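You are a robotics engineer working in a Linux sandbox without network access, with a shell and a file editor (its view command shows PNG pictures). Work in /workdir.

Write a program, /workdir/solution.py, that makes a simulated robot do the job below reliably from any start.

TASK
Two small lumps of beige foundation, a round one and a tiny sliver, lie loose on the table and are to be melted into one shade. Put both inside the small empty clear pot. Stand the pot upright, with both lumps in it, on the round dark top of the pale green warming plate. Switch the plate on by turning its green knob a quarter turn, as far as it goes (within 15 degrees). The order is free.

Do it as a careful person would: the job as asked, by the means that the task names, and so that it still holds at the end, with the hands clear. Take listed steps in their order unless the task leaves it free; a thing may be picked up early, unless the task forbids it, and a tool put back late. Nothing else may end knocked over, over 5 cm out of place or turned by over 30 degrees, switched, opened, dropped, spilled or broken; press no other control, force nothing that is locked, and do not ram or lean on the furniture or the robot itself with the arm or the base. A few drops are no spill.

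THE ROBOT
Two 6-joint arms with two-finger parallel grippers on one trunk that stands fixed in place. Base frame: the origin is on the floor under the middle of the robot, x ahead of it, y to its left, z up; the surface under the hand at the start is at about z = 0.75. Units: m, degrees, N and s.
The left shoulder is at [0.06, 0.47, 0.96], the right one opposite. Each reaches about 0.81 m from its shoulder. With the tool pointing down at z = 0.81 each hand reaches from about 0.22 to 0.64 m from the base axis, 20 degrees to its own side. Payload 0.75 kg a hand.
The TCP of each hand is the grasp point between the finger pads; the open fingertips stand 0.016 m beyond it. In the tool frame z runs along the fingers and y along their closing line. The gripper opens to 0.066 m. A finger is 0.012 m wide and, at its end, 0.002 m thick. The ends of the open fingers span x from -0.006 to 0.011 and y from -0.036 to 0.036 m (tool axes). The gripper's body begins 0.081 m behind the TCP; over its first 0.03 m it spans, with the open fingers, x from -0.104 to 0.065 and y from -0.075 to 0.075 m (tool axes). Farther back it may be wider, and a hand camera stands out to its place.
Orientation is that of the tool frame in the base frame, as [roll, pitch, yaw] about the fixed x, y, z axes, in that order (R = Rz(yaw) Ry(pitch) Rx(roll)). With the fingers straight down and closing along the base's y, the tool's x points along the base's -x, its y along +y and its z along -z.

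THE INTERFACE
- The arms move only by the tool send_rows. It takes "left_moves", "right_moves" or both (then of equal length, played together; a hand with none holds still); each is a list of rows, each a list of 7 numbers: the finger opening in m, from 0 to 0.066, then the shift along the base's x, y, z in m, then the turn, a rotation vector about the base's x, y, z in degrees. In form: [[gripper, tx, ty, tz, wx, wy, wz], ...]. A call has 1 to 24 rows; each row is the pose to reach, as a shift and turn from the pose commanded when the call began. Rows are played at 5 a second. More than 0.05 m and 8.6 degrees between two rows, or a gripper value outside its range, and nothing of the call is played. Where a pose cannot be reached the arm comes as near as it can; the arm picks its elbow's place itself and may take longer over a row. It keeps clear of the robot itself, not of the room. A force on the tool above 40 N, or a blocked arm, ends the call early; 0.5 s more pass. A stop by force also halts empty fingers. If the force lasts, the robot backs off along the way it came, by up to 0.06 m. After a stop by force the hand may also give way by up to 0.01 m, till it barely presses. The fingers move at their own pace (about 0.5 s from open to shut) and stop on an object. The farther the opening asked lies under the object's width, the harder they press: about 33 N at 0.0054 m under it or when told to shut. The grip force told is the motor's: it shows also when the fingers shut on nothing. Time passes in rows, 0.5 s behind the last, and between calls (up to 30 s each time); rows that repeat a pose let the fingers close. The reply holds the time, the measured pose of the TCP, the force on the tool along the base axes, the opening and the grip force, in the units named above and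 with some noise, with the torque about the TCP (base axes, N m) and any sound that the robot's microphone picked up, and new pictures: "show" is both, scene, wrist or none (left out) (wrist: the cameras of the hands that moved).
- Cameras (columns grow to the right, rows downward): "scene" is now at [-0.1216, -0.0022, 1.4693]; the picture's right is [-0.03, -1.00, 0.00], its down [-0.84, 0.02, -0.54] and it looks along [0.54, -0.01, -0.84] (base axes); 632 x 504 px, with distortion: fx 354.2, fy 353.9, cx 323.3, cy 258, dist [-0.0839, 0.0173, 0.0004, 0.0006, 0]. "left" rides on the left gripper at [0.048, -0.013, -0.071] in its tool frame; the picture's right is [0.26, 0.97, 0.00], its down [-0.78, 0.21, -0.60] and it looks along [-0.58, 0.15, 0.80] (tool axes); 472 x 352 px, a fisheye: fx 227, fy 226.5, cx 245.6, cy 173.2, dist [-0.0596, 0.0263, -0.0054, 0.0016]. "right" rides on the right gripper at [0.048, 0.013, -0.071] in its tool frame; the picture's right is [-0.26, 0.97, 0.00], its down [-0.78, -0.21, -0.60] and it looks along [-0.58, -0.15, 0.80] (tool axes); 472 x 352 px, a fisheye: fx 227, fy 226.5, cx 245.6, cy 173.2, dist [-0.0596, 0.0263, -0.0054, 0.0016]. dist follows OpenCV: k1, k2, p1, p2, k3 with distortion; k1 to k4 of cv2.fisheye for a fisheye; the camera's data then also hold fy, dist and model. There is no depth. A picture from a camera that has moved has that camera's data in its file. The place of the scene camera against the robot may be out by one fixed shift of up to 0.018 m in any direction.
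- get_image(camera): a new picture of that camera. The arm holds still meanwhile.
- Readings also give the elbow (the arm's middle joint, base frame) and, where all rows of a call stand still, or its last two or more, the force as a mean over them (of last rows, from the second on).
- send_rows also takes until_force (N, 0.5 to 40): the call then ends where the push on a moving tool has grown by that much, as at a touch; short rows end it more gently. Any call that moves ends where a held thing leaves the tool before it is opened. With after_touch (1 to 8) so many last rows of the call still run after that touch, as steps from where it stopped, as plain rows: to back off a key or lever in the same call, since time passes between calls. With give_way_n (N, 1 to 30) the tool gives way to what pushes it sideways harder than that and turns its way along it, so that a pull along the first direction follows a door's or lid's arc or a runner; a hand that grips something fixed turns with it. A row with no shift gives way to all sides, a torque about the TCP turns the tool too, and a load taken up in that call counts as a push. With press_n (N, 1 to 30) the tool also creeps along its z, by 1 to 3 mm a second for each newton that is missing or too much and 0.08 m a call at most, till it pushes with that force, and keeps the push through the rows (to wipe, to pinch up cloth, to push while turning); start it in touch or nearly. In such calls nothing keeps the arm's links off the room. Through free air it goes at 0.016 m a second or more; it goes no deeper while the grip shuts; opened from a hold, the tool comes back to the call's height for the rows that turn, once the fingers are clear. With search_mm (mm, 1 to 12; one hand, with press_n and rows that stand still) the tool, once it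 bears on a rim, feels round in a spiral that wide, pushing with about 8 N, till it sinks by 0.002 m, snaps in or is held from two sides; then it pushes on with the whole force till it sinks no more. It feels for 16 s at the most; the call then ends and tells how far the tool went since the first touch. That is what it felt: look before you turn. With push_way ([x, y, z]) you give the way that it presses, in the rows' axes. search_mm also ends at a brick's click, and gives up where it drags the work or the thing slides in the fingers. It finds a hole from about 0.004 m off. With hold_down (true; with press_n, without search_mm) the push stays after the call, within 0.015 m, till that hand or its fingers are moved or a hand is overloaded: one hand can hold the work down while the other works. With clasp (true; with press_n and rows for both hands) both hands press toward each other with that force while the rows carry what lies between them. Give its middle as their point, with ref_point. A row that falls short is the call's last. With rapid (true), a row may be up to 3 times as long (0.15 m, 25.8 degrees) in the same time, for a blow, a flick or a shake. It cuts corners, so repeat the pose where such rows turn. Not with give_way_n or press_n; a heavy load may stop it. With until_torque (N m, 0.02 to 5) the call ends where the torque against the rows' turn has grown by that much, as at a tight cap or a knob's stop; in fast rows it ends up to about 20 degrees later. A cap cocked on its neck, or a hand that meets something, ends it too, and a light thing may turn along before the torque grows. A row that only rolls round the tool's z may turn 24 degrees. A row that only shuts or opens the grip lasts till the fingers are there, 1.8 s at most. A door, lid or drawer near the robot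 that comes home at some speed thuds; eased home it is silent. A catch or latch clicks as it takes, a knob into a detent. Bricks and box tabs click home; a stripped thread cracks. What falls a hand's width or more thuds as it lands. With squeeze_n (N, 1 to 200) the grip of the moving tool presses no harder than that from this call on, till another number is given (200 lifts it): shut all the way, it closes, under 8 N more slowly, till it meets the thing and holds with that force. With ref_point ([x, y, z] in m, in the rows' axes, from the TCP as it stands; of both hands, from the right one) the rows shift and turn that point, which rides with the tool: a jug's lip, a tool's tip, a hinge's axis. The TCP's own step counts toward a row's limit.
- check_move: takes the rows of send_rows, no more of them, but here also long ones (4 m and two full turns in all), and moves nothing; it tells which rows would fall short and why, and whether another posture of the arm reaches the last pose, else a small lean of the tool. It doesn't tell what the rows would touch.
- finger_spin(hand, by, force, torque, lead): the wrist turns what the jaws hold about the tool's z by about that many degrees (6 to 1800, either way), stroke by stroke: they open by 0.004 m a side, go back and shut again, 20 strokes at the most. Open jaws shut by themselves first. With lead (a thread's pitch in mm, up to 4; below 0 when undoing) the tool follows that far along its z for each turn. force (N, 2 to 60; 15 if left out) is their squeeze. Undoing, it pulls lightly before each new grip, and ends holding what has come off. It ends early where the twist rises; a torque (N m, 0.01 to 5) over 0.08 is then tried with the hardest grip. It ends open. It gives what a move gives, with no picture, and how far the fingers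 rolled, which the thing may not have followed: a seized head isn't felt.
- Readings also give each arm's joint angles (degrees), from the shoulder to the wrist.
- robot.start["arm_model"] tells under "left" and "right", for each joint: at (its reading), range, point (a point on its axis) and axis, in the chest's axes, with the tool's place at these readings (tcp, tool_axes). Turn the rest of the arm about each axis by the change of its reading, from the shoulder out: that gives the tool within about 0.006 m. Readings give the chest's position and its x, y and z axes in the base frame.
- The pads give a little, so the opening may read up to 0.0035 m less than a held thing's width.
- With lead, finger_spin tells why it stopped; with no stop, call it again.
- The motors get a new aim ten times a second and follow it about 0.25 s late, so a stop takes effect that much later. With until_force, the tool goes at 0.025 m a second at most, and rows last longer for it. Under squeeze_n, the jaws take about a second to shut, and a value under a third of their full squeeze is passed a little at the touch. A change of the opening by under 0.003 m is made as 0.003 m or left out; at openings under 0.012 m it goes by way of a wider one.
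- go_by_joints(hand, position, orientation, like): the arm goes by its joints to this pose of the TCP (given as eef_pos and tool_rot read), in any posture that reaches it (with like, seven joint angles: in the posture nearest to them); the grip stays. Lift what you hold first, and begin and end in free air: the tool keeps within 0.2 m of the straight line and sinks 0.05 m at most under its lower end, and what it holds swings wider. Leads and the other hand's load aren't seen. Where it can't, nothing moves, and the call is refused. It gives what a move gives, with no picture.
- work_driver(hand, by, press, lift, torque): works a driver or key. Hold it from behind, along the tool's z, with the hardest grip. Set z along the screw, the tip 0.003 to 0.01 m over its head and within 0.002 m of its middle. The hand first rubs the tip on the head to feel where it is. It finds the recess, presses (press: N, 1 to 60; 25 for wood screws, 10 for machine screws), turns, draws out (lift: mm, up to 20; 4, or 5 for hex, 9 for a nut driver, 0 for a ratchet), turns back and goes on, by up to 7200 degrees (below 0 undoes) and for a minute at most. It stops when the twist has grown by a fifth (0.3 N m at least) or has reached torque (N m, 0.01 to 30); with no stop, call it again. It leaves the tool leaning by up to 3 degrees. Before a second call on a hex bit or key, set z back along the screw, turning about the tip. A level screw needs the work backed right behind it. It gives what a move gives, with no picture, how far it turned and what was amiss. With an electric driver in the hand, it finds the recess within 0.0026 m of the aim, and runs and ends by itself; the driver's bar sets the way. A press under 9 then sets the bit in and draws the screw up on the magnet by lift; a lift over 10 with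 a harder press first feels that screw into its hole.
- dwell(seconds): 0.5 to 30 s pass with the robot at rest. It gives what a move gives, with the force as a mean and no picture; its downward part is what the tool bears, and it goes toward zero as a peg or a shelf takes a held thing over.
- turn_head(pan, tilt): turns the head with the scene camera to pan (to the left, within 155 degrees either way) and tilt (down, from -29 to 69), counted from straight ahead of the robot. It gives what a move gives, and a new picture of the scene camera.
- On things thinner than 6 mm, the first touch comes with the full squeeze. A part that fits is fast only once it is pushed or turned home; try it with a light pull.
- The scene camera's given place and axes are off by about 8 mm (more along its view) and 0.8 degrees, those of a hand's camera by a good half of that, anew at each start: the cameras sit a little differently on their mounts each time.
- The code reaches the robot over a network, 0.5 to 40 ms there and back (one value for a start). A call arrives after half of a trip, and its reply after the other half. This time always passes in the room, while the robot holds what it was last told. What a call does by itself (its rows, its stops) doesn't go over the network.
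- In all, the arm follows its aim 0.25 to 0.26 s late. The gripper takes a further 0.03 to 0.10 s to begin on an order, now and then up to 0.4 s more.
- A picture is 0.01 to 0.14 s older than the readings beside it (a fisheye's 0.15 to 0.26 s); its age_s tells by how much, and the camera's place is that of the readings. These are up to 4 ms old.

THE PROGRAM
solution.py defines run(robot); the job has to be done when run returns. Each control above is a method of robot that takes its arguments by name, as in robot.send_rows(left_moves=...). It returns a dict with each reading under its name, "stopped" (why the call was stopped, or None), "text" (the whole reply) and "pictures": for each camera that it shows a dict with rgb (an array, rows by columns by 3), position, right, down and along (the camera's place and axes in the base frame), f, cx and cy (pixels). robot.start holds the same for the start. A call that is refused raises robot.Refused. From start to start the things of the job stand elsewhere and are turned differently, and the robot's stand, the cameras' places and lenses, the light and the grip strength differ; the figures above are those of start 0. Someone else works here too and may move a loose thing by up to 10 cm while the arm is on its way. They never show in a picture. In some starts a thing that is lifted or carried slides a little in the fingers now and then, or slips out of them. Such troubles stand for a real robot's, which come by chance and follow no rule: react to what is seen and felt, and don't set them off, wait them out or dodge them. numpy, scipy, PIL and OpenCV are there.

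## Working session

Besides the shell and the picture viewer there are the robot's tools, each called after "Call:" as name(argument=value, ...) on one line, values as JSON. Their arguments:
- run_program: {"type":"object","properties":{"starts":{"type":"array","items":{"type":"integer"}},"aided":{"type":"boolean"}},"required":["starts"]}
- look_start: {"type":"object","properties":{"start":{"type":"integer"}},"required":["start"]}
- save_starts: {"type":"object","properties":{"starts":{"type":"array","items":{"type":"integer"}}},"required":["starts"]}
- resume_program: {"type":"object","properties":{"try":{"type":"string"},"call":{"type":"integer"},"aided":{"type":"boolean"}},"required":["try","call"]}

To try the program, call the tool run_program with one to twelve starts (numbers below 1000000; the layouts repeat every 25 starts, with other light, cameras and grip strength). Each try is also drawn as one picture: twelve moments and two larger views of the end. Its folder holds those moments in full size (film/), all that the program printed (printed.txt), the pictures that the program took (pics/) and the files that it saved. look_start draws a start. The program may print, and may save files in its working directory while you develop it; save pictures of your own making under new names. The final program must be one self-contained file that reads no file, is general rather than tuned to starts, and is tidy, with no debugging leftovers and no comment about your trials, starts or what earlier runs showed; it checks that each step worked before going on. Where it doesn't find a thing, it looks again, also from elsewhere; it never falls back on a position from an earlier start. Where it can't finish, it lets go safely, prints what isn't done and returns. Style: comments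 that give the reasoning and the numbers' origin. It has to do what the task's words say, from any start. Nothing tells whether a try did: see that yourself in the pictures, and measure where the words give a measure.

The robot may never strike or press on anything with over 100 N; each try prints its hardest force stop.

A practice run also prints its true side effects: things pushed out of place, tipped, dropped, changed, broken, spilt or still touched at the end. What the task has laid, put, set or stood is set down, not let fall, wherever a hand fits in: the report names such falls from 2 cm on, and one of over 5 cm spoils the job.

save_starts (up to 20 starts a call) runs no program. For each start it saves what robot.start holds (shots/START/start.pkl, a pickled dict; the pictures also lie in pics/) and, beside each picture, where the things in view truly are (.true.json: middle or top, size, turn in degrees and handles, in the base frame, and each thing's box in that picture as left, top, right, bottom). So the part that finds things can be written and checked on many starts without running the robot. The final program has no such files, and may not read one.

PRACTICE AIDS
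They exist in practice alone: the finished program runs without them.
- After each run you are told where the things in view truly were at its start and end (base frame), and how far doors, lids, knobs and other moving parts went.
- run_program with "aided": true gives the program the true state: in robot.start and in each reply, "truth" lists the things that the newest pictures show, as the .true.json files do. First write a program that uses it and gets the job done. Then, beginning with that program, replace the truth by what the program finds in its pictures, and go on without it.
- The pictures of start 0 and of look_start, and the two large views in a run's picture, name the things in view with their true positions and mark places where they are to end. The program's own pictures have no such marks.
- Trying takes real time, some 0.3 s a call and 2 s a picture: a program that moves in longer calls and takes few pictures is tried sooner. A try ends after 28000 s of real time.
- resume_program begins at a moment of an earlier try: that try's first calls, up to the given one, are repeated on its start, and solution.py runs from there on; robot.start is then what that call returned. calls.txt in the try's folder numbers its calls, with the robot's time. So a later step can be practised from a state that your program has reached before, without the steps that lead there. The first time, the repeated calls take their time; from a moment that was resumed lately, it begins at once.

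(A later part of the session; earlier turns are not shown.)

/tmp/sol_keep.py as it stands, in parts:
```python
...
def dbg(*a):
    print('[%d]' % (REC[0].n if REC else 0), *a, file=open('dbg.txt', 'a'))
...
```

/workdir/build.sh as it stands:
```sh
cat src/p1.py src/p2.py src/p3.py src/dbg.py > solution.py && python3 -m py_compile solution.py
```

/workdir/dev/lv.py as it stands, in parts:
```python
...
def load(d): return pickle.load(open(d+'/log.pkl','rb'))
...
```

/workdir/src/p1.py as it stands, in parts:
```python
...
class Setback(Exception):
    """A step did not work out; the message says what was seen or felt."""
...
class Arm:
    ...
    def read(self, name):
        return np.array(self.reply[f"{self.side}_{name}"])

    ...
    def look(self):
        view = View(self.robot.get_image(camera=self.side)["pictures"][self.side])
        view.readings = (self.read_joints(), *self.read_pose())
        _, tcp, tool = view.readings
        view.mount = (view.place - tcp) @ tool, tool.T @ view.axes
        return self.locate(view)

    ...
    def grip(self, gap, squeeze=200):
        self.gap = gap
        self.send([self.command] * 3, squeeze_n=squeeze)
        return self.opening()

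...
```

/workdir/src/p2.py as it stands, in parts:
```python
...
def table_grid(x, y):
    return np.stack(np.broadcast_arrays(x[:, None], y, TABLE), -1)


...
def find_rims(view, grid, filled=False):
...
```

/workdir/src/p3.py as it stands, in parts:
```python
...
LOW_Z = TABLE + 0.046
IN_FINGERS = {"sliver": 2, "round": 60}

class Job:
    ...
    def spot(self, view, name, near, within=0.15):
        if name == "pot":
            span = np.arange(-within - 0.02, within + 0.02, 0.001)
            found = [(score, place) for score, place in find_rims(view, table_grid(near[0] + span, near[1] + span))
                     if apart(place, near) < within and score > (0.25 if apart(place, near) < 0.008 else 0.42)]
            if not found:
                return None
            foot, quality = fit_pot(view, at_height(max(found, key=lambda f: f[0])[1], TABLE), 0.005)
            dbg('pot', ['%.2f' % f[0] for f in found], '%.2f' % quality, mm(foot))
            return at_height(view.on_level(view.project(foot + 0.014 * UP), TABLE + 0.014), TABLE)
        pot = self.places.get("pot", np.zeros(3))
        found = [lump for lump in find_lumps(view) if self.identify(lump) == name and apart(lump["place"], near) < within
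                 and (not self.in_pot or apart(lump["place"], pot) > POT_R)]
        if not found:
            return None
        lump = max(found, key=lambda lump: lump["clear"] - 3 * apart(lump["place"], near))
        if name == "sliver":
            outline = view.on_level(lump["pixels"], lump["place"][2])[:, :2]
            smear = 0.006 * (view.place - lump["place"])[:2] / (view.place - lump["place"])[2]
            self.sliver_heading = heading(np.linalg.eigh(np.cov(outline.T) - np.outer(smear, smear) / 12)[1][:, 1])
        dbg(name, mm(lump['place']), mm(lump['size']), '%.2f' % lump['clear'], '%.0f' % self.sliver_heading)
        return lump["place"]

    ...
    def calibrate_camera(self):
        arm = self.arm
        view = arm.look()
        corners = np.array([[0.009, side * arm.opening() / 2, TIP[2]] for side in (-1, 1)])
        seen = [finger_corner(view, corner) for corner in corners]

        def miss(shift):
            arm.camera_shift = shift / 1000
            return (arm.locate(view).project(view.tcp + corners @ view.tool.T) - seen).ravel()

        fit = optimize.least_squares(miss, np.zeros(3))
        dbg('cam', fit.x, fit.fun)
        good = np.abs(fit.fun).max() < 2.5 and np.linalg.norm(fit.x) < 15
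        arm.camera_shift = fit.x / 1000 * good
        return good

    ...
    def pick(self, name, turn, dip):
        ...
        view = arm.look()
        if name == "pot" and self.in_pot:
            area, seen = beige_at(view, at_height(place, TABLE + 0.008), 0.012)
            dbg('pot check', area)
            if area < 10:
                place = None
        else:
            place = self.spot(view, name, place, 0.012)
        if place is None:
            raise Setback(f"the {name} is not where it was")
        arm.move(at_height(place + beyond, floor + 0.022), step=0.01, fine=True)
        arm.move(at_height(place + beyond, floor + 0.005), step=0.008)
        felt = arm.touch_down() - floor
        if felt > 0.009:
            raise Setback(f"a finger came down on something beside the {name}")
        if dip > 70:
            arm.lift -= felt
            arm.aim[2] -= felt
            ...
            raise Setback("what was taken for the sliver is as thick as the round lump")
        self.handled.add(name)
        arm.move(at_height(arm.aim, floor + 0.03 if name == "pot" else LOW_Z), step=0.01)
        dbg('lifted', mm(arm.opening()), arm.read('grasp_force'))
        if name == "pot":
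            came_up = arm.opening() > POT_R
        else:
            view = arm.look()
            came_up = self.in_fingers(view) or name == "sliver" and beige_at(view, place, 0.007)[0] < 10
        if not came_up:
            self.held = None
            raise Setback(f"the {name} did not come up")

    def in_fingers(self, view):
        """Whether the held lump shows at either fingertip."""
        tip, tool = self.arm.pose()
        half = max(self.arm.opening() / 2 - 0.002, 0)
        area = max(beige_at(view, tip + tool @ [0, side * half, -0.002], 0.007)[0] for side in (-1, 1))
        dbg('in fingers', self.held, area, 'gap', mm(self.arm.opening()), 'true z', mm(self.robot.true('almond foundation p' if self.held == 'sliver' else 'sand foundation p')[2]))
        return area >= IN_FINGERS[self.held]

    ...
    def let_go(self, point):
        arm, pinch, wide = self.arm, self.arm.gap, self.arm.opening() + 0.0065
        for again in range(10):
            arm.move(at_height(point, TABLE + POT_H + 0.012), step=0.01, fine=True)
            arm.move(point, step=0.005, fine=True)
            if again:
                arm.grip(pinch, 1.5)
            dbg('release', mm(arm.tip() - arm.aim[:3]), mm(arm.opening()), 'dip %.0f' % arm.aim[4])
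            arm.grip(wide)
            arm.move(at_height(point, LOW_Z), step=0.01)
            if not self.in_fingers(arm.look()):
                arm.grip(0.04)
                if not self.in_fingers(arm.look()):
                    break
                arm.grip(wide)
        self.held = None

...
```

```bash
cd /workdir && python3 - <<'E'
p=open('src/p3.py').read()
def rep(a,b):
    global p
    assert p.count(a)==1,(p.count(a),a)
    p=p.replace(a,b)
rep('''            found = [(score, place) for score, place in find_rims(view, table_grid(near[0] + span, near[1] + span))
''','''            filled = "round" in self.handled and self.held is None
            found = [(score, place) for score, place in find_rims(view, table_grid(near[0] + span, near[1] + span), filled)
''')
rep(p[p.index('''        view = arm.look()
        if name == "pot" and self.in_pot:'''):p.index('''        if place is None:
            raise Setback(f"the {name} is not where it was")''')],'''        place = self.spot(arm.look(), name, place, 0.012)
''')
rep('''{"sliver": 2, "round": 60}''','''{"sliver": 8, "round": 60}''')
rep('''came_up = self.in_fingers(view) or name''','''came_up = self.beige_on_fingers(view) > IN_FINGERS[name] or name''')
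rep('''    def in_fingers(self, view):
        """Whether the held lump shows at either fingertip."""''','''    def beige_on_fingers(self, view):
        """The larger of the beige areas at the two fingertips."""''')
rep('''        return area >= IN_FINGERS[self.held]''','''        return area''')
rep('''            if not self.in_fingers(arm.look()):
                arm.grip(0.04)
                if not self.in_fingers(arm.look()):''','''            if self.beige_on_fingers(arm.look()) < IN_FINGERS[self.held]:
                arm.grip(0.04)
                if self.beige_on_fingers(arm.look()) < 3:''')
open('src/p3.py','w').write(p)
E
sh build.sh
cat > dev/sum.py <<'E'
"""sum.py NNN: verdict per start from the last truth seen (aided runs)"""
import sys,glob,pickle,numpy as np,re
for d in sorted(glob.glob('runs/%s_*'%sys.argv[1]),key=lambda d:int(d.split('start')[1])):
    T={};n=0;when={}
    for nm,k,o in pickle.load(open(d+'/log.pkl','rb')):
        if nm=='tag': continue
        n+=1
        tr={t['name']+(' top' if 'top' in t else ''):t for t in o.get('truth') or []}
        T.update(tr)
        for l in ('almond foundation piece','sand foundation piece'):
            if l in tr and 'sample pot' in tr: when[l]=(n,np.round((np.array(tr[l]['centre'])-tr['sample pot']['centre'])*1000).astype(int).tolist())
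    txt=open(d+'/dbg.txt').read()
    try: pot=np.round((np.array(T['sample pot']['centre'])-T['warming plate top']['top'])*1000).astype(int).tolist()
    except KeyError: pot=None
    print(d[5:],'calls',n,'pot',pot,'sliver',when.get('almond foundation piece'),'round',when.get('sand foundation piece'),'releases',txt.count('release'),'stops',txt.count('!!'),'shift',txt.count('shift pot'),'down',re.findall(r'set down (\S+)',txt),re.findall(r'(\[\d+\]) SETBACK (.*)',txt))
E
python3 dev/sum.py 025
```

```text
025_start1 calls 196 pot [2, -2, 9] sliver (196, [-1, 2, -5]) round (196, [2, -4, 2]) releases 2 stops 2 shift 0 down ['1.0'] []
025_start2 calls 248 pot [-4, 1, 9] sliver (248, [-4, -5, -3]) round (248, [-1, 3, 1]) releases 8 stops 0 shift 0 down ['1.5'] []
025_start8 calls 397 pot [-3, 1, 9] sliver (397, [7, 2, -1]) round (397, [-4, -3, 0]) releases 2 stops 1 shift 1 down ['1.9', '4.1'] [('[243]', 'the pot is not to be found'), ('[277]', 'the pot is not to be found'), ('[311]', 'the pot is not to be found'), ('[345]', 'the pot is not to be found')]
025_start13 calls 218 pot [-4, 0, 9] sliver (218, [-3, 0, -5]) round (218, [3, 2, 1]) releases 3 stops 0 shift 1 down ['1.4', '4.6'] []
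025_start14 calls 200 pot [-1, -4, 9] sliver (162, [-1, 5, -4]) round (200, [3, -3, 1]) releases 2 stops 1 shift 0 down ['1.4'] []
025_start16 calls 230 pot [-2, -5, 9] sliver (198, [5, 0, -4]) round (230, [-3, 2, 1]) releases 6 stops 0 shift 0 down ['5.0'] []
```

Call:
run_program(starts=[3,9,10,11,12,15,17,18,19,20,21,23], aided=true)

```text
start 3: the program ran to its end; ended at 509 s after 346 calls; force stops 4, the hardest at 40 N; side effects: none; picture: runs/026_start3/film.png
truly, at the start (base frame, m): almond foundation piece middle [0.319, 0.1, 0.753]; sample pot middle [0.263, 0.076, 0.758], turned -145.0 degrees; sand foundation piece middle [0.339, 0.02, 0.756]; warming plate top [0.819, 0.229, 0.774], turned -179.0 degrees; warming plate knob middle [0.785, 0.292, 0.779], turned to 0.0 degrees (shut 0.0, open 90.0); foundation brush middle [0.485, 0.203, 0.757], turned 88.0 degrees; green cosmetic spatula middle [0.539, -0.067, 0.756], turned 6.0 degrees; small lip brush middle [0.516, 0.19, 0.754], turned 93.0 degrees; metal tamper middle [0.575, 0.12, 0.775], turned -90.0 degrees; palette lid middle [0.69, -0.1, 0.762], turned to -0.0 degrees (shut 0.0, open 175.0); white work board middle [0.62, -0.245, 0.751], turned -88.0 degrees; black makeup palette middle [0.69, -0.1, 0.756], turned -89.0 degrees; sand foundation stick middle [0.663, -0.228, 0.784], turned 90.0 degrees; sand cream pan middle [0.712, -0.073, 0.756], turned -90.0 degrees
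truly, at the end (base frame, m): sample pot middle [0.77, 0.256, 0.783], turned -100.0 degrees; sand foundation piece middle [0.768, 0.252, 0.783]; warming plate top [0.79, 0.248, 0.774], turned -178.0 degrees; warming plate knob middle [0.755, 0.311, 0.779], turned to 90.0 degrees (shut 0.0, open 90.0); small lip brush middle [0.516, 0.19, 0.754], turned 93.0 degrees; warming plate middle [0.789, 0.262, 0.762], turned -178.0 degrees; brush cup middle [0.8, 0.38, 0.795], turned -90.0 degrees; foundation brush middle [0.485, 0.203, 0.757], turned 88.0 degrees; metal tamper middle [0.575, 0.12, 0.775], turned -90.0 degrees; warming plate cord middle [0.866, 0.227, 0.758]; warming plate plug middle [0.937, 0.29, 0.818], turned -90.0 degrees; top organiser drawer middle [0.899, 0.05, 0.841], slid to 0.0 (shut 0.0, open 0.09); middle organiser drawer middle [0.899, 0.05, 0.802], slid to 0.0 (shut 0.0, open 0.09); small drawer organiser middle [0.902, 0.05, 0.81], turned -90.0 degrees; bottom organiser drawer middle [0.899, 0.05, 0.763], slid to 0.0 (shut 0.0, open 0.09); green cosmetic spatula middle [0.539, -0.067, 0.756], turned 6.0 degrees
truly, parts that move: warming plate knob turns from 0 (shut) to 90 (open) degrees: 0 at the start, 0 to 90 on the way, 90 at the end; palette lid turns from 0 (shut) to 175 (open) degrees: -0 at the start, -0 to -0 on the way, -0 at the end; sand stick twist base turns from 0 (shut) to 900 (open) degrees: -0 at the start, -0 to -0 on the way, -0 at the end; top organiser drawer slides from 0 (shut) to 90 (open) mm: 0 at the start, 0 to 0 on the way, 0 at the end; middle organiser drawer slides from 0 (shut) to 90 (open) mm: 0 at the start, 0 to 0 on the way, 0 at the end; bottom organiser drawer slides from 0 (shut) to 90 (open) mm: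 0 at the start, 0 to 0 on the way, 0 at the end
Setback: the sliver is not to be seen in the pot
Setback: a move ended early: stopped in row 4 (left hand): the force on the tool passed its limit at 40 N (the readings are from after the stop); the commanded pose is now the measured one
Setback: a move ended early: stopped in row 4 (left hand): the force on the tool passed its limit at 40 N (the readings are from after the stop); the commanded pose is now the measured one
Setback: a move ended early: stopped in row 3 (left hand): the force on the tool passed its limit at 40 N (the readings are from after the stop); the commanded pose is now the measured one
Setback: a move ended early: stopped in row 3 (left hand): the force on the tool passed its limit at 40 N (the readings are from after the stop); the commanded pose is now the measured one
Setback: the pot is not to be found
Setback: the pot is not to be found
Setback: the pot is not to be found
Not done: the pot is not on the plate

start 9: the program ran to its end; ended at 295 s after 199 calls; force stops 0; side effects: none; picture: runs/026_start9/film.png
truly, at the start (base frame, m): sample pot middle [0.431, 0.026, 0.758], turned 107.0 degrees; sand foundation piece middle [0.289, 0.02, 0.756]; warming plate top [0.769, 0.229, 0.774], turned -173.0 degrees; warming plate knob middle [0.729, 0.288, 0.779], turned to 0.0 degrees (shut 0.0, open 90.0); foundation brush middle [0.435, 0.203, 0.757], turned 88.0 degrees; small lip brush middle [0.466, 0.19, 0.754], turned 93.0 degrees; metal tamper middle [0.525, 0.12, 0.775], turned -90.0 degrees; green cosmetic spatula middle [0.489, -0.067, 0.756], turned 6.0 degrees
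truly, at the end (base frame, m): sample pot middle [0.764, 0.231, 0.783], turned 132.0 degrees; sand foundation piece middle [0.765, 0.234, 0.784]; warming plate top [0.77, 0.229, 0.774], turned -175.0 degrees; warming plate knob middle [0.732, 0.29, 0.779], turned to 90.0 degrees (shut 0.0, open 90.0); foundation brush middle [0.435, 0.203, 0.757], turned 88.0 degrees; small lip brush middle [0.466, 0.19, 0.754], turned 93.0 degrees; cocoa foundation stick middle [0.63, -0.456, 0.784], turned 90.0 degrees; chestnut foundation stick middle [0.626, -0.415, 0.784], turned 90.0 degrees; amber foundation stick middle [0.623, -0.379, 0.784], turned 90.0 degrees
truly, parts that move: warming plate knob turns from 0 (shut) to 90 (open) degrees: 0 at the start, 0 to 90 on the way, 90 at the end; chestnut foundation slides from 0 (shut) to 15 (open) mm: -0 at the start, -0 to -0 on the way, -0 at the end; amber foundation slides from 0 (shut) to 15 (open) mm: -0 at the start, -0 to -0 on the way, -0 at the end; toffee foundation slides from 0 (shut) to 15 (open) mm: -0 at the start, -0 to -0 on the way, -0 at the end; palette lid turns from 0 (shut) to 175 (open) degrees: -0 at the start, -0 to -0 on the way, -0 at the end; sand stick twist base turns from 0 (shut) to 900 (open) degrees: -0 at the start, -0 to -0 on the way, -0 at the end; sand foundation slides from 0 (shut) to 15 (open) mm: -0 at the start, -0 to -0 on the way, -0 at the end; top organiser drawer slides from 0 (shut) to 90 (open) mm: 0 at the start, 0 to 0 on the way, 0 at the end

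start 10: the program ran to its end; ended at 311 s after 205 calls; force stops 0; side effects: none; picture: runs/026_start10/film.png
truly, at the start (base frame, m): almond foundation piece middle [0.269, 0.05, 0.753]; sample pot middle [0.451, -0.031, 0.758], turned 126.0 degrees; sand foundation piece middle [0.288, -0.03, 0.756]; warming plate top [0.769, 0.179, 0.774], turned -160.0 degrees; warming plate knob middle [0.717, 0.228, 0.779], turned to 0.0 degrees (shut 0.0, open 90.0); green cosmetic spatula middle [0.489, -0.117, 0.756], turned 6.0 degrees; sand foundation middle [0.613, -0.278, 0.797], slid to -0.0 (shut 0.0, open 0.015); metal tamper middle [0.525, 0.07, 0.775], turned -90.0 degrees; sand foundation stick middle [0.613, -0.278, 0.784], turned 90.0 degrees; white work board middle [0.57, -0.295, 0.751], turned -88.0 degrees; palette lid middle [0.64, -0.15, 0.762], turned to -0.0 degrees (shut 0.0, open 175.0); black makeup palette middle [0.64, -0.15, 0.756], turned -89.0 degrees; foundation brush middle [0.435, 0.153, 0.757], turned 88.0 degrees; sand cream pan middle [0.662, -0.123, 0.756], turned -90.0 degrees; small lip brush middle [0.466, 0.14, 0.754], turned 93.0 degrees; almond foundation stick middle [0.616, -0.32, 0.784], turned 90.0 degrees
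truly, at the end (base frame, m): almond foundation piece middle [0.755, 0.191, 0.784]; sample pot middle [0.745, 0.186, 0.783], turned 150.0 degrees; sand foundation piece middle [0.745, 0.181, 0.783]; warming plate top [0.747, 0.186, 0.774], turned -158.0 degrees; warming plate knob middle [0.694, 0.233, 0.779], turned to 89.7 degrees (shut 0.0, open 90.0); amber foundation stick middle [0.622, -0.429, 0.784], turned 90.0 degrees; toffee foundation stick middle [0.617, -0.394, 0.784], turned 90.0 degrees; chestnut foundation stick middle [0.626, -0.465, 0.784], turned 90.0 degrees; cocoa foundation stick middle [0.63, -0.506, 0.784], turned 90.0 degrees; honey foundation stick middle [0.62, -0.36, 0.784], turned 90.0 degrees
truly, parts that move: warming plate knob turns from 0 (shut) to 90 (open) degrees: 0 at the start, 0 to 90 on the way, 89.7 at the end; sand foundation slides from 0 (shut) to 15 (open) mm: -0 at the start, -0 to -0 on the way, -0 at the end; palette lid turns from 0 (shut) to 175 (open) degrees: -0 at the start, -0 to -0 on the way, -0 at the end; sand stick twist base turns from 0 (shut) to 900 (open) degrees: -0 at the start, -0 to -0 on the way, -0 at the end; amber foundation slides from 0 (shut) to 15 (open) mm: -0 at the start, -0 to -0 on the way, -0 at the end; top organiser drawer slides from 0 (shut) to 90 (open) mm: 0 at the start, 0 to 0 on the way, 0 at the end; middle organiser drawer slides from 0 (shut) to 90 (open) mm: 0 at the start, 0 to 0 on the way, 0 at the end; bottom organiser drawer slides from 0 (shut) to 90 (open) mm: 0 at the start, 0 to 0 on the way, 0 at the end

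start 11: the program ran to its end; ended at 293 s after 203 calls; force stops 0; side effects: none; picture: runs/026_start11/film.png
truly, at the start (base frame, m): almond foundation piece middle [0.269, 0.1, 0.753]; sample pot middle [0.305, 0.172, 0.758], turned -99.0 degrees; sand foundation piece middle [0.289, 0.02, 0.756]; warming plate top [0.681, 0.209, 0.774], turned -122.0 degrees; warming plate knob middle [0.61, 0.216, 0.779], turned to 0.0 degrees (shut 0.0, open 90.0); green cosmetic spatula middle [0.489, -0.067, 0.756], turned 6.0 degrees; metal tamper middle [0.525, 0.12, 0.775], turned -90.0 degrees; foundation brush middle [0.435, 0.203, 0.757], turned 88.0 degrees; small lip brush middle [0.465, 0.191, 0.754], turned 93.0 degrees; palette lid middle [0.64, -0.1, 0.762], turned to -0.0 degrees (shut 0.0, open 175.0); black makeup palette middle [0.64, -0.1, 0.756], turned -89.0 degrees; white work board middle [0.57, -0.245, 0.751], turned -88.0 degrees
truly, at the end (base frame, m): sample pot middle [0.68, 0.21, 0.783], turned -72.0 degrees; sand foundation piece middle [0.676, 0.209, 0.784]; warming plate top [0.681, 0.207, 0.774], turned -124.0 degrees; warming plate knob middle [0.61, 0.216, 0.779], turned to 90.0 degrees (shut 0.0, open 90.0); foundation brush middle [0.435, 0.203, 0.757], turned 88.0 degrees; chestnut foundation middle [0.627, -0.415, 0.797], slid to -0.0 (shut 0.0, open 0.015); amber foundation middle [0.623, -0.379, 0.797], slid to -0.0 (shut 0.0, open 0.015); toffee foundation middle [0.617, -0.344, 0.797], slid to -0.0 (shut 0.0, open 0.015); small lip brush middle [0.465, 0.191, 0.754], turned 93.0 degrees; chestnut foundation stick middle [0.627, -0.415, 0.784], turned 90.0 degrees; cocoa foundation stick middle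 [0.63, -0.456, 0.784], turned 90.0 degrees; amber foundation stick middle [0.623, -0.379, 0.784], turned 90.0 degrees; toffee foundation stick middle [0.617, -0.344, 0.784], turned 90.0 degrees
truly, parts that move: warming plate knob turns from 0 (shut) to 90 (open) degrees: 0 at the start, 0 to 90 on the way, 90 at the end; palette lid turns from 0 (shut) to 175 (open) degrees: -0 at the start, -0 to -0 on the way, -0 at the end; sand stick twist base turns from 0 (shut) to 900 (open) degrees: -0 at the start, -0 to -0 on the way, -0 at the end; sand foundation slides from 0 (shut) to 15 (open) mm: -0 at the start, -0 to -0 on the way, -0 at the end; amber foundation slides from 0 (shut) to 15 (open) mm: -0 at the start, -0 to -0 on the way, -0 at the end; top organiser drawer slides from 0 (shut) to 90 (open) mm: 0 at the start, 0 to 0 on the way, 0 at the end; middle organiser drawer slides from 0 (shut) to 90 (open) mm: 0 at the start, 0 to 0 on the way, 0 at the end; bottom organiser drawer slides from 0 (shut) to 90 (open) mm: 0 at the start, 0 to 0 on the way, 0 at the end

start 12: the program ran to its end; ended at 265 s after 185 calls; force stops 0; side effects: none; picture: runs/026_start12/film.png
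truly, at the start (base frame, m): almond foundation piece middle [0.269, 0.1, 0.753]; sample pot middle [0.426, 0.019, 0.758], turned 76.0 degrees; sand foundation piece middle [0.289, 0.02, 0.756]; warming plate top [0.649, 0.225, 0.774], turned -103.0 degrees; warming plate knob middle [0.579, 0.208, 0.779], turned to 0.0 degrees (shut 0.0, open 90.0); foundation brush middle [0.435, 0.203, 0.757], turned 88.0 degrees; small lip brush middle [0.465, 0.191, 0.754], turned 93.0 degrees; metal tamper middle [0.525, 0.12, 0.775], turned -90.0 degrees; warming plate middle [0.636, 0.228, 0.762], turned -103.0 degrees; green cosmetic spatula middle [0.489, -0.067, 0.756], turned 6.0 degrees; brush cup middle [0.75, 0.38, 0.795], turned -90.0 degrees; warming plate cord middle [0.798, 0.263, 0.757]
truly, at the end (base frame, m): sample pot middle [0.644, 0.218, 0.783], turned 103.0 degrees; sand foundation piece middle [0.646, 0.221, 0.784]; warming plate top [0.65, 0.217, 0.774], turned -104.0 degrees; warming plate knob middle [0.58, 0.201, 0.779], turned to 90.0 degrees (shut 0.0, open 90.0); foundation brush middle [0.435, 0.203, 0.757], turned 88.0 degrees; small lip brush middle [0.465, 0.191, 0.754], turned 93.0 degrees; cocoa foundation stick middle [0.63, -0.456, 0.784], turned 90.0 degrees; chestnut foundation stick middle [0.627, -0.415, 0.784], turned 90.0 degrees; amber foundation stick middle [0.623, -0.379, 0.784], turned 90.0 degrees
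truly, parts that move: warming plate knob turns from 0 (shut) to 90 (open) degrees: 0 at the start, 0 to 90 on the way, 90 at the end; palette lid turns from 0 (shut) to 175 (open) degrees: -0 at the start, -0 to -0 on the way, -0 at the end; sand foundation slides from 0 (shut) to 15 (open) mm: -0 at the start, -0 to -0 on the way, -0 at the end; top organiser drawer slides from 0 (shut) to 90 (open) mm: 0 at the start, 0 to 0 on the way, 0 at the end; middle organiser drawer slides from 0 (shut) to 90 (open) mm: 0 at the start, 0 to 0 on the way, 0 at the end; bottom organiser drawer slides from 0 (shut) to 90 (open) mm: 0 at the start, 0 to 0 on the way, 0 at the end

start 15: the program ran to its end; ended at 340 s after 237 calls; force stops 0; side effects: none; picture: runs/026_start15/film.png
truly, at the start (base frame, m): almond foundation piece middle [0.269, 0.1, 0.753]; sample pot middle [0.377, 0.152, 0.758], turned 158.0 degrees; sand foundation piece middle [0.289, 0.02, 0.756]; warming plate top [0.769, 0.229, 0.774], turned -160.0 degrees; warming plate knob middle [0.717, 0.278, 0.779], turned to 0.0 degrees (shut 0.0, open 90.0); green cosmetic spatula middle [0.489, -0.067, 0.756], turned 6.0 degrees; foundation brush middle [0.435, 0.203, 0.757], turned 88.0 degrees; small lip brush middle [0.466, 0.19, 0.754], turned 93.0 degrees; palette lid middle [0.64, -0.1, 0.762], turned to -0.0 degrees (shut 0.0, open 175.0); black makeup palette middle [0.64, -0.1, 0.756], turned -89.0 degrees; white work board middle [0.57, -0.245, 0.751], turned -88.0 degrees; sand cream pan middle [0.662, -0.073, 0.756], turned -90.0 degrees; sand foundation stick middle [0.613, -0.228, 0.784], turned 90.0 degrees
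truly, at the end (base frame, m): sample pot middle [0.755, 0.239, 0.783], turned -175.0 degrees; sand foundation piece middle [0.757, 0.242, 0.785]; warming plate top [0.76, 0.233, 0.774], turned -164.0 degrees; warming plate knob middle [0.711, 0.286, 0.779], turned to 89.9 degrees (shut 0.0, open 90.0); foundation brush middle [0.435, 0.203, 0.757], turned 88.0 degrees; cocoa foundation stick middle [0.63, -0.456, 0.784], turned 90.0 degrees; chestnut foundation stick middle [0.626, -0.415, 0.784], turned 90.0 degrees; small lip brush middle [0.466, 0.19, 0.754], turned 93.0 degrees; amber foundation stick middle [0.623, -0.379, 0.784], turned 90.0 degrees; toffee foundation stick middle [0.617, -0.344, 0.784], turned 90.0 degrees
truly, parts that move: warming plate knob turns from 0 (shut) to 90 (open) degrees: 0 at the start, 0 to 90 on the way, 89.9 at the end; palette lid turns from 0 (shut) to 175 (open) degrees: -0 at the start, -0 to -0 on the way, -0 at the end; sand foundation slides from 0 (shut) to 15 (open) mm: -0 at the start, -0 to -0 on the way, -0 at the end; sand stick twist base turns from 0 (shut) to 900 (open) degrees: -0 at the start, -0 to -0 on the way, -0 at the end; chestnut foundation slides from 0 (shut) to 15 (open) mm: -0 at the start, -0 to -0 on the way, -0 at the end; top organiser drawer slides from 0 (shut) to 90 (open) mm: 0 at the start, 0 to 0 on the way, 0 at the end; middle organiser drawer slides from 0 (shut) to 90 (open) mm: 0 at the start, 0 to 0 on the way, 0 at the end; bottom organiser drawer slides from 0 (shut) to 90 (open) mm: 0 at the start, 0 to 0 on the way, 0 at the end

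start 17: the program ran to its end; ended at 323 s after 231 calls; force stops 0; side effects: none; picture: runs/026_start17/film.png
truly, at the start (base frame, m): almond foundation piece middle [0.319, 0.1, 0.753]; sample pot middle [0.334, 0.078, 0.758], turned 110.0 degrees; sand foundation piece middle [0.339, 0.02, 0.756]; warming plate top [0.719, 0.198, 0.774], turned -111.0 degrees; warming plate knob middle [0.648, 0.191, 0.779], turned to 0.0 degrees (shut 0.0, open 90.0); foundation brush middle [0.485, 0.203, 0.757], turned 88.0 degrees; green cosmetic spatula middle [0.539, -0.067, 0.756], turned 6.0 degrees; small lip brush middle [0.516, 0.19, 0.754], turned 93.0 degrees; metal tamper middle [0.575, 0.12, 0.775], turned -90.0 degrees; warming plate middle [0.706, 0.203, 0.762], turned -111.0 degrees; sand foundation middle [0.663, -0.228, 0.797], slid to -0.0 (shut 0.0, open 0.015); palette lid middle [0.69, -0.1, 0.762], turned to -0.0 degrees (shut 0.0, open 175.0); white work board middle [0.62, -0.245, 0.751], turned -88.0 degrees; black makeup palette middle [0.69, -0.1, 0.756], turned -89.0 degrees; sand foundation stick middle [0.663, -0.228, 0.784], turned 90.0 degrees; sand cream pan middle [0.712, -0.073, 0.756], turned -90.0 degrees
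truly, at the end (base frame, m): sample pot middle [0.72, 0.198, 0.783], turned 143.0 degrees; sand foundation piece middle [0.723, 0.199, 0.784]; warming plate top [0.72, 0.197, 0.774], turned -113.0 degrees; warming plate knob middle [0.649, 0.193, 0.779], turned to 90.0 degrees (shut 0.0, open 90.0); foundation brush middle [0.485, 0.203, 0.757], turned 88.0 degrees
truly, parts that move: warming plate knob turns from 0 (shut) to 90 (open) degrees: 0 at the start, 0 to 90 on the way, 90 at the end; sand foundation slides from 0 (shut) to 15 (open) mm: -0 at the start, -0 to -0 on the way, -0 at the end; palette lid turns from 0 (shut) to 175 (open) degrees: -0 at the start, -0 to -0 on the way, -0 at the end; almond foundation slides from 0 (shut) to 15 (open) mm: -0 at the start, -0 to -0 on the way, -0 at the end; sand stick twist base turns from 0 (shut) to 900 (open) degrees: -0 at the start, -0 to -0 on the way, -0 at the end; top organiser drawer slides from 0 (shut) to 90 (open) mm: 0 at the start, 0 to 0 on the way, 0 at the end; middle organiser drawer slides from 0 (shut) to 90 (open) mm: 0 at the start, 0 to 0 on the way, 0 at the end; bottom organiser drawer slides from 0 (shut) to 90 (open) mm: 0 at the start, 0 to 0 on the way, 0 at the end

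start 18: the program ran to its end; ended at 312 s after 210 calls; force stops 0; side effects: none; picture: runs/026_start18/film.png
truly, at the start (base frame, m): almond foundation piece middle [0.269, 0.1, 0.753]; sample pot middle [0.331, 0.134, 0.758], turned 93.0 degrees; sand foundation piece middle [0.289, 0.02, 0.756]; warming plate top [0.769, 0.229, 0.774], turned -74.0 degrees; warming plate knob middle [0.716, 0.18, 0.779], turned to 0.0 degrees (shut 0.0, open 90.0); foundation brush middle [0.435, 0.203, 0.757], turned 88.0 degrees; small lip brush middle [0.466, 0.19, 0.754], turned 93.0 degrees; green cosmetic spatula middle [0.489, -0.067, 0.756], turned 6.0 degrees; metal tamper middle [0.525, 0.12, 0.775], turned -90.0 degrees
truly, at the end (base frame, m): sample pot middle [0.754, 0.232, 0.783], turned 125.0 degrees; sand foundation piece middle [0.756, 0.229, 0.784]; warming plate top [0.758, 0.23, 0.774], turned -82.0 degrees; warming plate knob middle [0.698, 0.19, 0.779], turned to 90.0 degrees (shut 0.0, open 90.0); foundation brush middle [0.435, 0.203, 0.757], turned 88.0 degrees; chestnut foundation stick middle [0.626, -0.415, 0.784], turned 90.0 degrees; cocoa foundation stick middle [0.63, -0.456, 0.784], turned 90.0 degrees; small lip brush middle [0.466, 0.19, 0.754], turned 93.0 degrees; amber foundation stick middle [0.623, -0.379, 0.784], turned 90.0 degrees; toffee foundation stick middle [0.617, -0.344, 0.784], turned 90.0 degrees
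truly, parts that move: warming plate knob turns from 0 (shut) to 90 (open) degrees: 0 at the start, 0 to 90 on the way, 90 at the end; toffee foundation slides from 0 (shut) to 15 (open) mm: -0 at the start, -0 to -0 on the way, -0 at the end; honey foundation slides from 0 (shut) to 15 (open) mm: -0 at the start, -0 to -0 on the way, -0 at the end; palette lid turns from 0 (shut) to 175 (open) degrees: -0 at the start, -0 to -0 on the way, -0 at the end; sand stick twist base turns from 0 (shut) to 900 (open) degrees: -0 at the start, -0 to -0 on the way, -0 at the end; top organiser drawer slides from 0 (shut) to 90 (open) mm: 0 at the start, 0 to 0 on the way, 0 at the end; middle organiser drawer slides from 0 (shut) to 90 (open) mm: 0 at the start, 0 to 0 on the way, 0 at the end; bottom organiser drawer slides from 0 (shut) to 90 (open) mm: 0 at the start, 0 to 0 on the way, 0 at the end

start 19: the program ran to its end; ended at 325 s after 220 calls; force stops 0; side effects: none; picture: runs/026_start19/film.png
truly, at the start (base frame, m): almond foundation piece middle [0.269, 0.2, 0.753]; sample pot middle [0.328, 0.059, 0.758], turned -141.0 degrees; sand foundation piece middle [0.289, 0.12, 0.756]; warming plate top [0.769, 0.329, 0.774], turned -124.0 degrees; warming plate knob middle [0.698, 0.338, 0.779], turned to 0.0 degrees (shut 0.0, open 90.0); green cosmetic spatula middle [0.489, 0.033, 0.756], turned 6.0 degrees; foundation brush middle [0.435, 0.303, 0.757], turned 88.0 degrees; small lip brush middle [0.466, 0.29, 0.754], turned 93.0 degrees; white work board middle [0.57, -0.145, 0.751], turned -88.0 degrees; metal tamper middle [0.525, 0.22, 0.775], turned -90.0 degrees; sand foundation stick middle [0.613, -0.128, 0.784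], turned 90.0 degrees; almond foundation stick middle [0.616, -0.17, 0.784], turned 90.0 degrees; palette lid middle [0.64, 0.0, 0.762], turned to -0.0 degrees (shut 0.0, open 175.0); black makeup palette middle [0.64, 0.0, 0.756], turned -89.0 degrees; honey foundation stick middle [0.62, -0.21, 0.784], turned 90.0 degrees; toffee foundation middle [0.617, -0.244, 0.797], slid to -0.0 (shut 0.0, open 0.015)
truly, at the end (base frame, m): sample pot middle [0.765, 0.329, 0.783], turned -95.0 degrees; sand foundation piece middle [0.762, 0.33, 0.783]; warming plate top [0.771, 0.326, 0.774], turned -126.0 degrees; warming plate knob middle [0.7, 0.337, 0.779], turned to 90.0 degrees (shut 0.0, open 90.0); foundation brush middle [0.435, 0.303, 0.757], turned 88.0 degrees; small lip brush middle [0.466, 0.29, 0.754], turned 93.0 degrees; black hand towel middle [0.582, -0.568, 0.757], its own corners [[0.452, -0.404, 0.755], [0.453, -0.711, 0.755], [0.461, -0.707, 0.76], [0.463, -0.403, 0.76]], 53% lying open; metal tamper middle [0.525, 0.22, 0.775], turned -90.0 degrees; white work board middle [0.581, -0.575, 0.751], turned -88.0 degrees; scale cover middle [0.344, -0.85, 0.822], turned to 115.0 degrees (shut 0.0, open 115.0)
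truly, parts that move: warming plate knob turns from 0 (shut) to 90 (open) degrees: 0 at the start, 0 to 90 on the way, 90 at the end; palette lid turns from 0 (shut) to 175 (open) degrees: -0 at the start, -0 to -0 on the way, -0 at the end; toffee foundation slides from 0 (shut) to 15 (open) mm: -0 at the start, -0 to -0 on the way, -0 at the end; cocoa foundation slides from 0 (shut) to 15 (open) mm: -0 at the start, -0 to -0 on the way, -0 at the end; scale cover turns from 0 (shut) to 115 (open) degrees: 115 at the start, 115 to 115 on the way, 115 at the end; sand foundation slides from 0 (shut) to 15 (open) mm: -0 at the start, -0 to -0 on the way, -0 at the end; top organiser drawer slides from 0 (shut) to 90 (open) mm: 0 at the start, 0 to 0 on the way, 0 at the end; middle organiser drawer slides from 0 (shut) to 90 (open) mm: 0 at the start, 0 to 0 on the way, 0 at the end

start 20: the program ran to its end; ended at 314 s after 221 calls; force stops 0; side effects: none; picture: runs/026_start20/film.png
truly, at the start (base frame, m): almond foundation piece middle [0.269, 0.15, 0.753]; sample pot middle [0.409, 0.064, 0.758], turned 153.0 degrees; sand foundation piece middle [0.289, 0.07, 0.756]; warming plate top [0.622, 0.286, 0.774], turned -100.0 degrees; warming plate knob middle [0.553, 0.266, 0.779], turned to 0.0 degrees (shut 0.0, open 90.0); green cosmetic spatula middle [0.489, -0.017, 0.756], turned 6.0 degrees; foundation brush middle [0.435, 0.253, 0.757], turned 88.0 degrees; small lip brush middle [0.465, 0.241, 0.754], turned 93.0 degrees; metal tamper middle [0.525, 0.17, 0.775], turned -90.0 degrees; warming plate middle [0.609, 0.289, 0.762], turned -100.0 degrees; white work board middle [0.57, -0.195, 0.751], turned -88.0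 degrees; sand foundation middle [0.613, -0.177, 0.797], slid to -0.0 (shut 0.0, open 0.015); palette lid middle [0.64, -0.05, 0.762], turned to -0.0 degrees (shut 0.0, open 175.0); black makeup palette middle [0.64, -0.05, 0.756], turned -89.0 degrees; sand foundation stick middle [0.613, -0.177, 0.784], turned 90.0 degrees; sand cream pan middle [0.662, -0.023, 0.756], turned -90.0 degrees
truly, at the end (base frame, m): sample pot middle [0.619, 0.285, 0.783], turned -171.0 degrees; sand foundation piece middle [0.618, 0.28, 0.785]; warming plate top [0.623, 0.284, 0.774], turned -101.0 degrees; warming plate knob middle [0.554, 0.265, 0.779], turned to 90.0 degrees (shut 0.0, open 90.0); foundation brush middle [0.435, 0.253, 0.757], turned 88.0 degrees; small lip brush middle [0.465, 0.241, 0.754], turned 93.0 degrees; black hand towel middle [0.582, -0.618, 0.757], its own corners [[0.452, -0.454, 0.755], [0.453, -0.761, 0.755], [0.461, -0.757, 0.76], [0.463, -0.452, 0.76]], 53% lying open; cocoa foundation stick middle [0.63, -0.406, 0.784], turned 90.0 degrees
truly, parts that move: warming plate knob turns from 0 (shut) to 90 (open) degrees: 0 at the start, 0 to 90 on the way, 90 at the end; sand foundation slides from 0 (shut) to 15 (open) mm: -0 at the start, -0 to -0 on the way, -0 at the end; palette lid turns from 0 (shut) to 175 (open) degrees: -0 at the start, -0 to -0 on the way, -0 at the end; almond foundation slides from 0 (shut) to 15 (open) mm: -0 at the start, -0 to -0 on the way, -0 at the end; top organiser drawer slides from 0 (shut) to 90 (open) mm: 0 at the start, 0 to 0 on the way, 0 at the end; middle organiser drawer slides from 0 (shut) to 90 (open) mm: 0 at the start, 0 to 0 on the way, 0 at the end; bottom organiser drawer slides from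 0 (shut) to 90 (open) mm: 0 at the start, 0 to 0 on the way, 0 at the end

start 21: the program ran to its end; ended at 656 s after 474 calls; force stops 0; side effects: none; picture: runs/026_start21/film.png
truly, at the start (base frame, m): sample pot middle [0.305, 0.211, 0.758], turned 86.0 degrees; sand foundation piece middle [0.289, 0.02, 0.756]; warming plate top [0.769, 0.228, 0.774], turned -169.0 degrees; warming plate knob middle [0.725, 0.285, 0.779], turned to 0.0 degrees (shut 0.0, open 90.0); foundation brush middle [0.435, 0.203, 0.757], turned 88.0 degrees; green cosmetic spatula middle [0.489, -0.067, 0.756], turned 6.0 degrees; metal tamper middle [0.525, 0.12, 0.775], turned -90.0 degrees; small lip brush middle [0.466, 0.19, 0.754], turned 93.0 degrees; brush cup middle [0.75, 0.38, 0.795], turned -90.0 degrees; palette lid middle [0.64, -0.1, 0.762], turned to -0.0 degrees (shut 0.0, open 175.0); black makeup palette middle [0.64, -0.1, 0.756], turned -89.0 degrees; sand cream pan middle [0.662, -0.073, 0.756], turned -90.0 degrees
truly, at the end (base frame, m): sample pot middle [0.772, 0.233, 0.783], turned 140.0 degrees; sand foundation piece middle [0.775, 0.232, 0.786]; warming plate top [0.771, 0.228, 0.774], turned -172.0 degrees; warming plate knob middle [0.73, 0.287, 0.779], turned to 90.0 degrees (shut 0.0, open 90.0); foundation brush middle [0.435, 0.203, 0.757], turned 88.0 degrees; small lip brush middle [0.466, 0.19, 0.754], turned 93.0 degrees; cocoa foundation stick middle [0.63, -0.456, 0.784], turned 90.0 degrees; chestnut foundation stick middle [0.626, -0.415, 0.784], turned 90.0 degrees; amber foundation stick middle [0.623, -0.379, 0.784], turned 90.0 degrees; toffee foundation stick middle [0.617, -0.344, 0.784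], turned 90.0 degrees
truly, parts that move: warming plate knob turns from 0 (shut) to 90 (open) degrees: 0 at the start, 0 to 90 on the way, 90 at the end; palette lid turns from 0 (shut) to 175 (open) degrees: -0 at the start, -0 to -0 on the way, -0 at the end; cocoa foundation slides from 0 (shut) to 15 (open) mm: -0 at the start, -0 to -0 on the way, -0 at the end; chestnut foundation slides from 0 (shut) to 15 (open) mm: -0 at the start, -0 to -0 on the way, -0 at the end; amber foundation slides from 0 (shut) to 15 (open) mm: -0 at the start, -0 to -0 on the way, -0 at the end; toffee foundation slides from 0 (shut) to 15 (open) mm: -0 at the start, -0 to -0 on the way, -0 at the end; honey foundation slides from 0 (shut) to 15 (open) mm: -0 at the start, -0 to -0 on the way, -0 at the end; sand stick twist base turns from 0 (shut) to 900 (open) degrees: -0 at the start, -0 to -0 on the way, -0 at the end
Setback: the pot is not to be found
Setback: the sliver is not to be seen in the pot

start 23: the program ran to its end; ended at 358 s after 253 calls; force stops 0; side effects: none; picture: runs/026_start23/film.png
truly, at the start (base frame, m): almond foundation piece middle [0.319, 0.15, 0.753]; sample pot middle [0.337, 0.122, 0.758], turned 38.0 degrees; sand foundation piece middle [0.339, 0.07, 0.756]; warming plate top [0.818, 0.279, 0.774], turned -113.0 degrees; warming plate knob middle [0.747, 0.275, 0.779], turned to 0.0 degrees (shut 0.0, open 90.0); foundation brush middle [0.485, 0.253, 0.757], turned 88.0 degrees; small lip brush middle [0.515, 0.241, 0.754], turned 93.0 degrees; metal tamper middle [0.575, 0.17, 0.775], turned -90.0 degrees; green cosmetic spatula middle [0.539, -0.017, 0.756], turned 6.0 degrees
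truly, at the end (base frame, m): sample pot middle [0.788, 0.28, 0.783], turned 84.0 degrees; sand foundation piece middle [0.789, 0.275, 0.783]; warming plate top [0.794, 0.279, 0.774], turned -120.0 degrees; warming plate knob middle [0.722, 0.284, 0.779], turned to 90.0 degrees (shut 0.0, open 90.0); foundation brush middle [0.485, 0.253, 0.757], turned 88.0 degrees; small lip brush middle [0.515, 0.241, 0.754], turned 93.0 degrees
truly, parts that move: warming plate knob turns from 0 (shut) to 90 (open) degrees: 0 at the start, 0 to 90 on the way, 90 at the end; palette lid turns from 0 (shut) to 175 (open) degrees: -0 at the start, -0 to -0 on the way, -0 at the end; sand stick twist base turns from 0 (shut) to 900 (open) degrees: -0 at the start, -0 to -0 on the way, -0 at the end; top organiser drawer slides from 0 (shut) to 90 (open) mm: 0 at the start, 0 to 0 on the way, 0 at the end; middle organiser drawer slides from 0 (shut) to 90 (open) mm: 0 at the start, 0 to 0 on the way, 0 at the end; bottom organiser drawer slides from 0 (shut) to 90 (open) mm: 0 at the start, 0 to 0 on the way, 0 at the end; sand foundation slides from 0 (shut) to 15 (open) mm: -0 at the start, -0 to -0 on the way, -0 at the end
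```

```bash
cd /workdir && python3 dev/sum.py 026 | cut -c1-200; echo; grep -v -E "knob|turned" runs/026_start3/dbg.txt | cut -c1-150 | tail -n +8
```

```text
026_start3 calls 347 pot [-20, 8, 9] sliver (290, [6, 6, -1]) round (347, [-2, -4, 0]) releases 4 stops 5 shift 1 down ['1.5', '0.5'] [('[138]', 'the sliver is not to be seen in the pot'), ('[303]', '
026_start9 calls 200 pot [-6, 2, 9] sliver (165, [-2, -5, -5]) round (200, [1, 3, 1]) releases 3 stops 0 shift 0 down ['5.4'] []
026_start10 calls 206 pot [-2, 0, 9] sliver (206, [10, 5, 1]) round (206, [0, -5, 0]) releases 2 stops 1 shift 0 down ['8.4'] []
026_start11 calls 204 pot [-1, 3, 9] sliver (165, [1, -4, -5]) round (204, [-4, -1, 1]) releases 3 stops 1 shift 0 down ['0.7'] []
026_start12 calls 186 pot [-6, 1, 9] sliver (183, [1, -7, -3]) round (186, [2, 3, 1]) releases 2 stops 0 shift 0 down ['-1.4'] []
026_start15 calls 238 pot [-5, 6, 9] sliver (238, [-2, -4, -5]) round (238, [2, 3, 2]) releases 2 stops 1 shift 1 down ['1.0', '2.4'] []
026_start17 calls 232 pot [0, 1, 9] sliver (232, [-2, -2, -5]) round (232, [3, 1, 1]) releases 2 stops 0 shift 1 down ['1.3', '2.3'] []
026_start18 calls 211 pot [-4, 2, 9] sliver (173, [3, 3, -4]) round (211, [2, -3, 1]) releases 3 stops 0 shift 0 down ['3.5'] []
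026_start19 calls 221 pot [-6, 3, 9] sliver (221, [6, -3, -5]) round (221, [-3, 1, 0]) releases 5 stops 1 shift 0 down ['0.9'] []
026_start20 calls 222 pot [-4, 1, 9] sliver (222, [4, 2, -5]) round (222, [-1, -5, 2]) releases 5 stops 1 shift 0 down ['-0.1'] []
026_start21 calls 475 pot [1, 5, 9] sliver (434, [-1, 3, -1]) round (475, [3, -1, 3]) releases 15 stops 3 shift 1 down ['1.1', '1.7'] [('[151]', 'the pot is not to be found'), ('[303]', 'the sliver is
026_start23 calls 254 pot [-6, 1, 9] sliver (210, [1, 9, -1]) round (254, [1, -5, 0]) releases 3 stops 0 shift 1 down ['1.8', '-1.6'] []

[96] pot ['0.89'] 0.30 [256.1  69.6 751.7]
[96] in pot 0.0 0.0 true [56. 24. -5.] [ 76. -56.  -2.]
[98] sliver [314.   92.4 753. ] [3.1 9.6] 1.00 175
[103] sliver [312.9  92.2 753. ] [ 3.5 10.1] 1.00 175
[110] touch [755.7 754.2 752.4 752.4 752.4 752.4]
[112] down 38.0 [-0.4 -0.6  3. ] 4.4
[114] !! stopped in row 3 (left hand): the held thing left the tool; the commanded pose is now the measured one 1.6 3.1 [-4.1  6.9 -0.5]
[116] grip sliver 50 90 1.4 2.3 [0.6 0.4 0.1]
[117] lifted 1.4 2.3
[118] in fingers sliver 29.5 gap 1.4 true z 798.0
[120] pot ['0.92'] 0.32 [255.3  69.7 750.4]
[125] release [ 0.5 -0.   0.3] 1.4 dip 90
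[128] in fingers sliver 0.0 gap 8.8 true z 751.0
[130] in fingers sliver 0.0 gap 39.8 true z 751.0
[133] pot ['0.93'] 0.31 [255.5  69.7 749.1]
[138] in pot 0.0 0.0 true [ 6. 24. -7.] [ 76. -56.  -2.]
[138] SETBACK the sliver is not to be seen in the pot
[142] survey 0 [('round', [331.0, 11.0]), ('sliver', [260.0, 93.0]), ('pot', [252.0, 70.0])] [[802.0, 242.0], [768.0, 306.0]]
[144] pot ['0.93'] 0.30 [255.5  69.4 747.9]
[149] in pot 0.0 0.0 true [ 6. 24. -7.] [ 76. -56.  -2.]
[152] sliver [262.7  92.9 753. ] [ 8.6 14.4] 1.00 86
[154] sliver [263.   93.6 753. ] [ 8.5 13.9] 1.00 86
[156] shift pot [330.  70. 750.]
[160] pot ['1.00'] 0.32 [255.6  68.9 750. ]
[168] touch [755.  755.2 752.4 751.5 751.1 750.  750. ]
[172] grip pot -60 90 29.9 9.6 [-1.1  0.1 -0.1]
[173] lifted 29.9 10.4
[185] touch [761.9 761.9 761.3 757.4 756.9 755.1 754.4 751.6 751.6 751.6 751.5]
[186] set down 1.5 [-1.2  3.5  1.4] 29.9 [-56.37  53.38  72.94   4.2   55.8   59.9 ]
[190] sliver [262.8  93.8 753. ] [ 8.7 13.9] 1.00 86
[195] sliver [263.1  94.  753. ] [ 8.8 13.1] 1.00 85
[204] touch [755.2 755.2 752.9 751.6 750.6 750.  750.  749.9]
[206] down 100.75 [-0.9 -2.7  3. ] 10.0
[208] grip sliver -30 90 2.0 0.5 [ 0.7 -0.5 -0.6]
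[209] lifted 2.0 0.9
[210] in fingers sliver 22.25 gap 2.0 true z 801.0
[212] pot ['0.90'] 0.31 [329.2  74.8 750.8]
[215] release [-0.6 -0.2 -0.2] 2.0 dip 90
[218] in fingers sliver 82.25 gap 7.7 true z 800.0
[221] release [-0.1  0.6  0.6] 1.6 dip 90
[224] in fingers sliver 0.0 gap 9.4 true z 757.0
[226] in fingers sliver 0.0 gap 40.3 true z 757.0
[229] pot ['0.66'] 0.26 [329.4  73.7 748.4]
[229] in pot 86.5 [7.7 1.  7. ] true [ 8.  0. -1.] [  3. -63.  -2.]
[231] round [331.2  11.6 756. ] [14.7 16.1] 1.00 85
[236] round [330.3  12.2 756. ] [15.4 17.3] 1.00 85
[244] touch [754.  752.6 752.2 750.2 750.2 750.3 750.3]
[246] down 231.25 [-0.1 -1.8  6.1] 16.2
[248] grip round 0 90 13.1 1.5 [ 0.8 -0.  -0.6]
[249] lifted 13.0 1.1
[250] in fingers round 105.25 gap 13.0 true z 801.0
[252] pot ['0.62'] 0.29 [328.2  75.3 750.7]
[257] release [ 0.1 -0.3 -0.4] 13.0 dip 90
[260] in fingers round 0.25 gap 19.1 true z 759.0
[262] in fingers round 0.0 gap 40.0 true z 759.0
[265] pot ['0.78'] 0.22 [328.9  75.  750.3]
[265] in pot 287.0 [ 0.5 -1.8  7. ] true [ 8.  1. -1.] [-4. -2.  1.]
[270] pot ['0.62'] 0.27 [329.2  71.8 749.6]
[279] touch [758.4 757.1 755.5 754.9 754.9 754.8]
[285] grip pot 0 38 29.9 10.0 [-0.5 -0.2  0.7]
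[286] lifted 29.9 9.8
[290] disc [-2.3  0.3 -1.5] 0.68
[299] touch [793.2 793.1 789.4 788.6 787.7 785.  784.1 784.  784. ]
[300] set down 0.5 [-0.5 -0.1  2.6] 29.9 [-18.2   79.23  29.57   3.9   20.9    0.2 ]
[302] !! stopped in row 4 (left hand): the force on the tool passed its limit at 40 N (the readings are from after the stop); the commanded pose is no
[303] SETBACK a move ended early: stopped in row 4 (left hand): the force on the tool passed its limit at 40 N (the readings are from after the stop);
[305] !! stopped in row 4 (left hand): the force on the tool passed its limit at 40 N (the readings are from after the stop); the commanded pose is no
[306] SETBACK a move ended early: stopped in row 4 (left hand): the force on the tool passed its limit at 40 N (the readings are from after the stop);
[308] !! stopped in row 3 (left hand): the force on the tool passed its limit at 40 N (the readings are from after the stop); the commanded pose is no
[309] SETBACK a move ended early: stopped in row 3 (left hand): the force on the tool passed its limit at 40 N (the readings are from after the stop);
[311] !! stopped in row 3 (left hand): the force on the tool passed its limit at 40 N (the readings are from after the stop); the commanded pose is no
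[312] SETBACK a move ended early: stopped in row 3 (left hand): the force on the tool passed its limit at 40 N (the readings are from after the stop);
[318] survey 0 [] [[800.0, 242.0], [766.0, 306.0]]
[324] SETBACK the pot is not to be found
[328] survey 0 [] [[800.0, 242.0], [766.0, 306.0]]
[334] SETBACK the pot is not to be found
[338] survey 0 [] [[800.0, 242.0], [766.0, 306.0]]
[344] SETBACK the pot is not to be found
```

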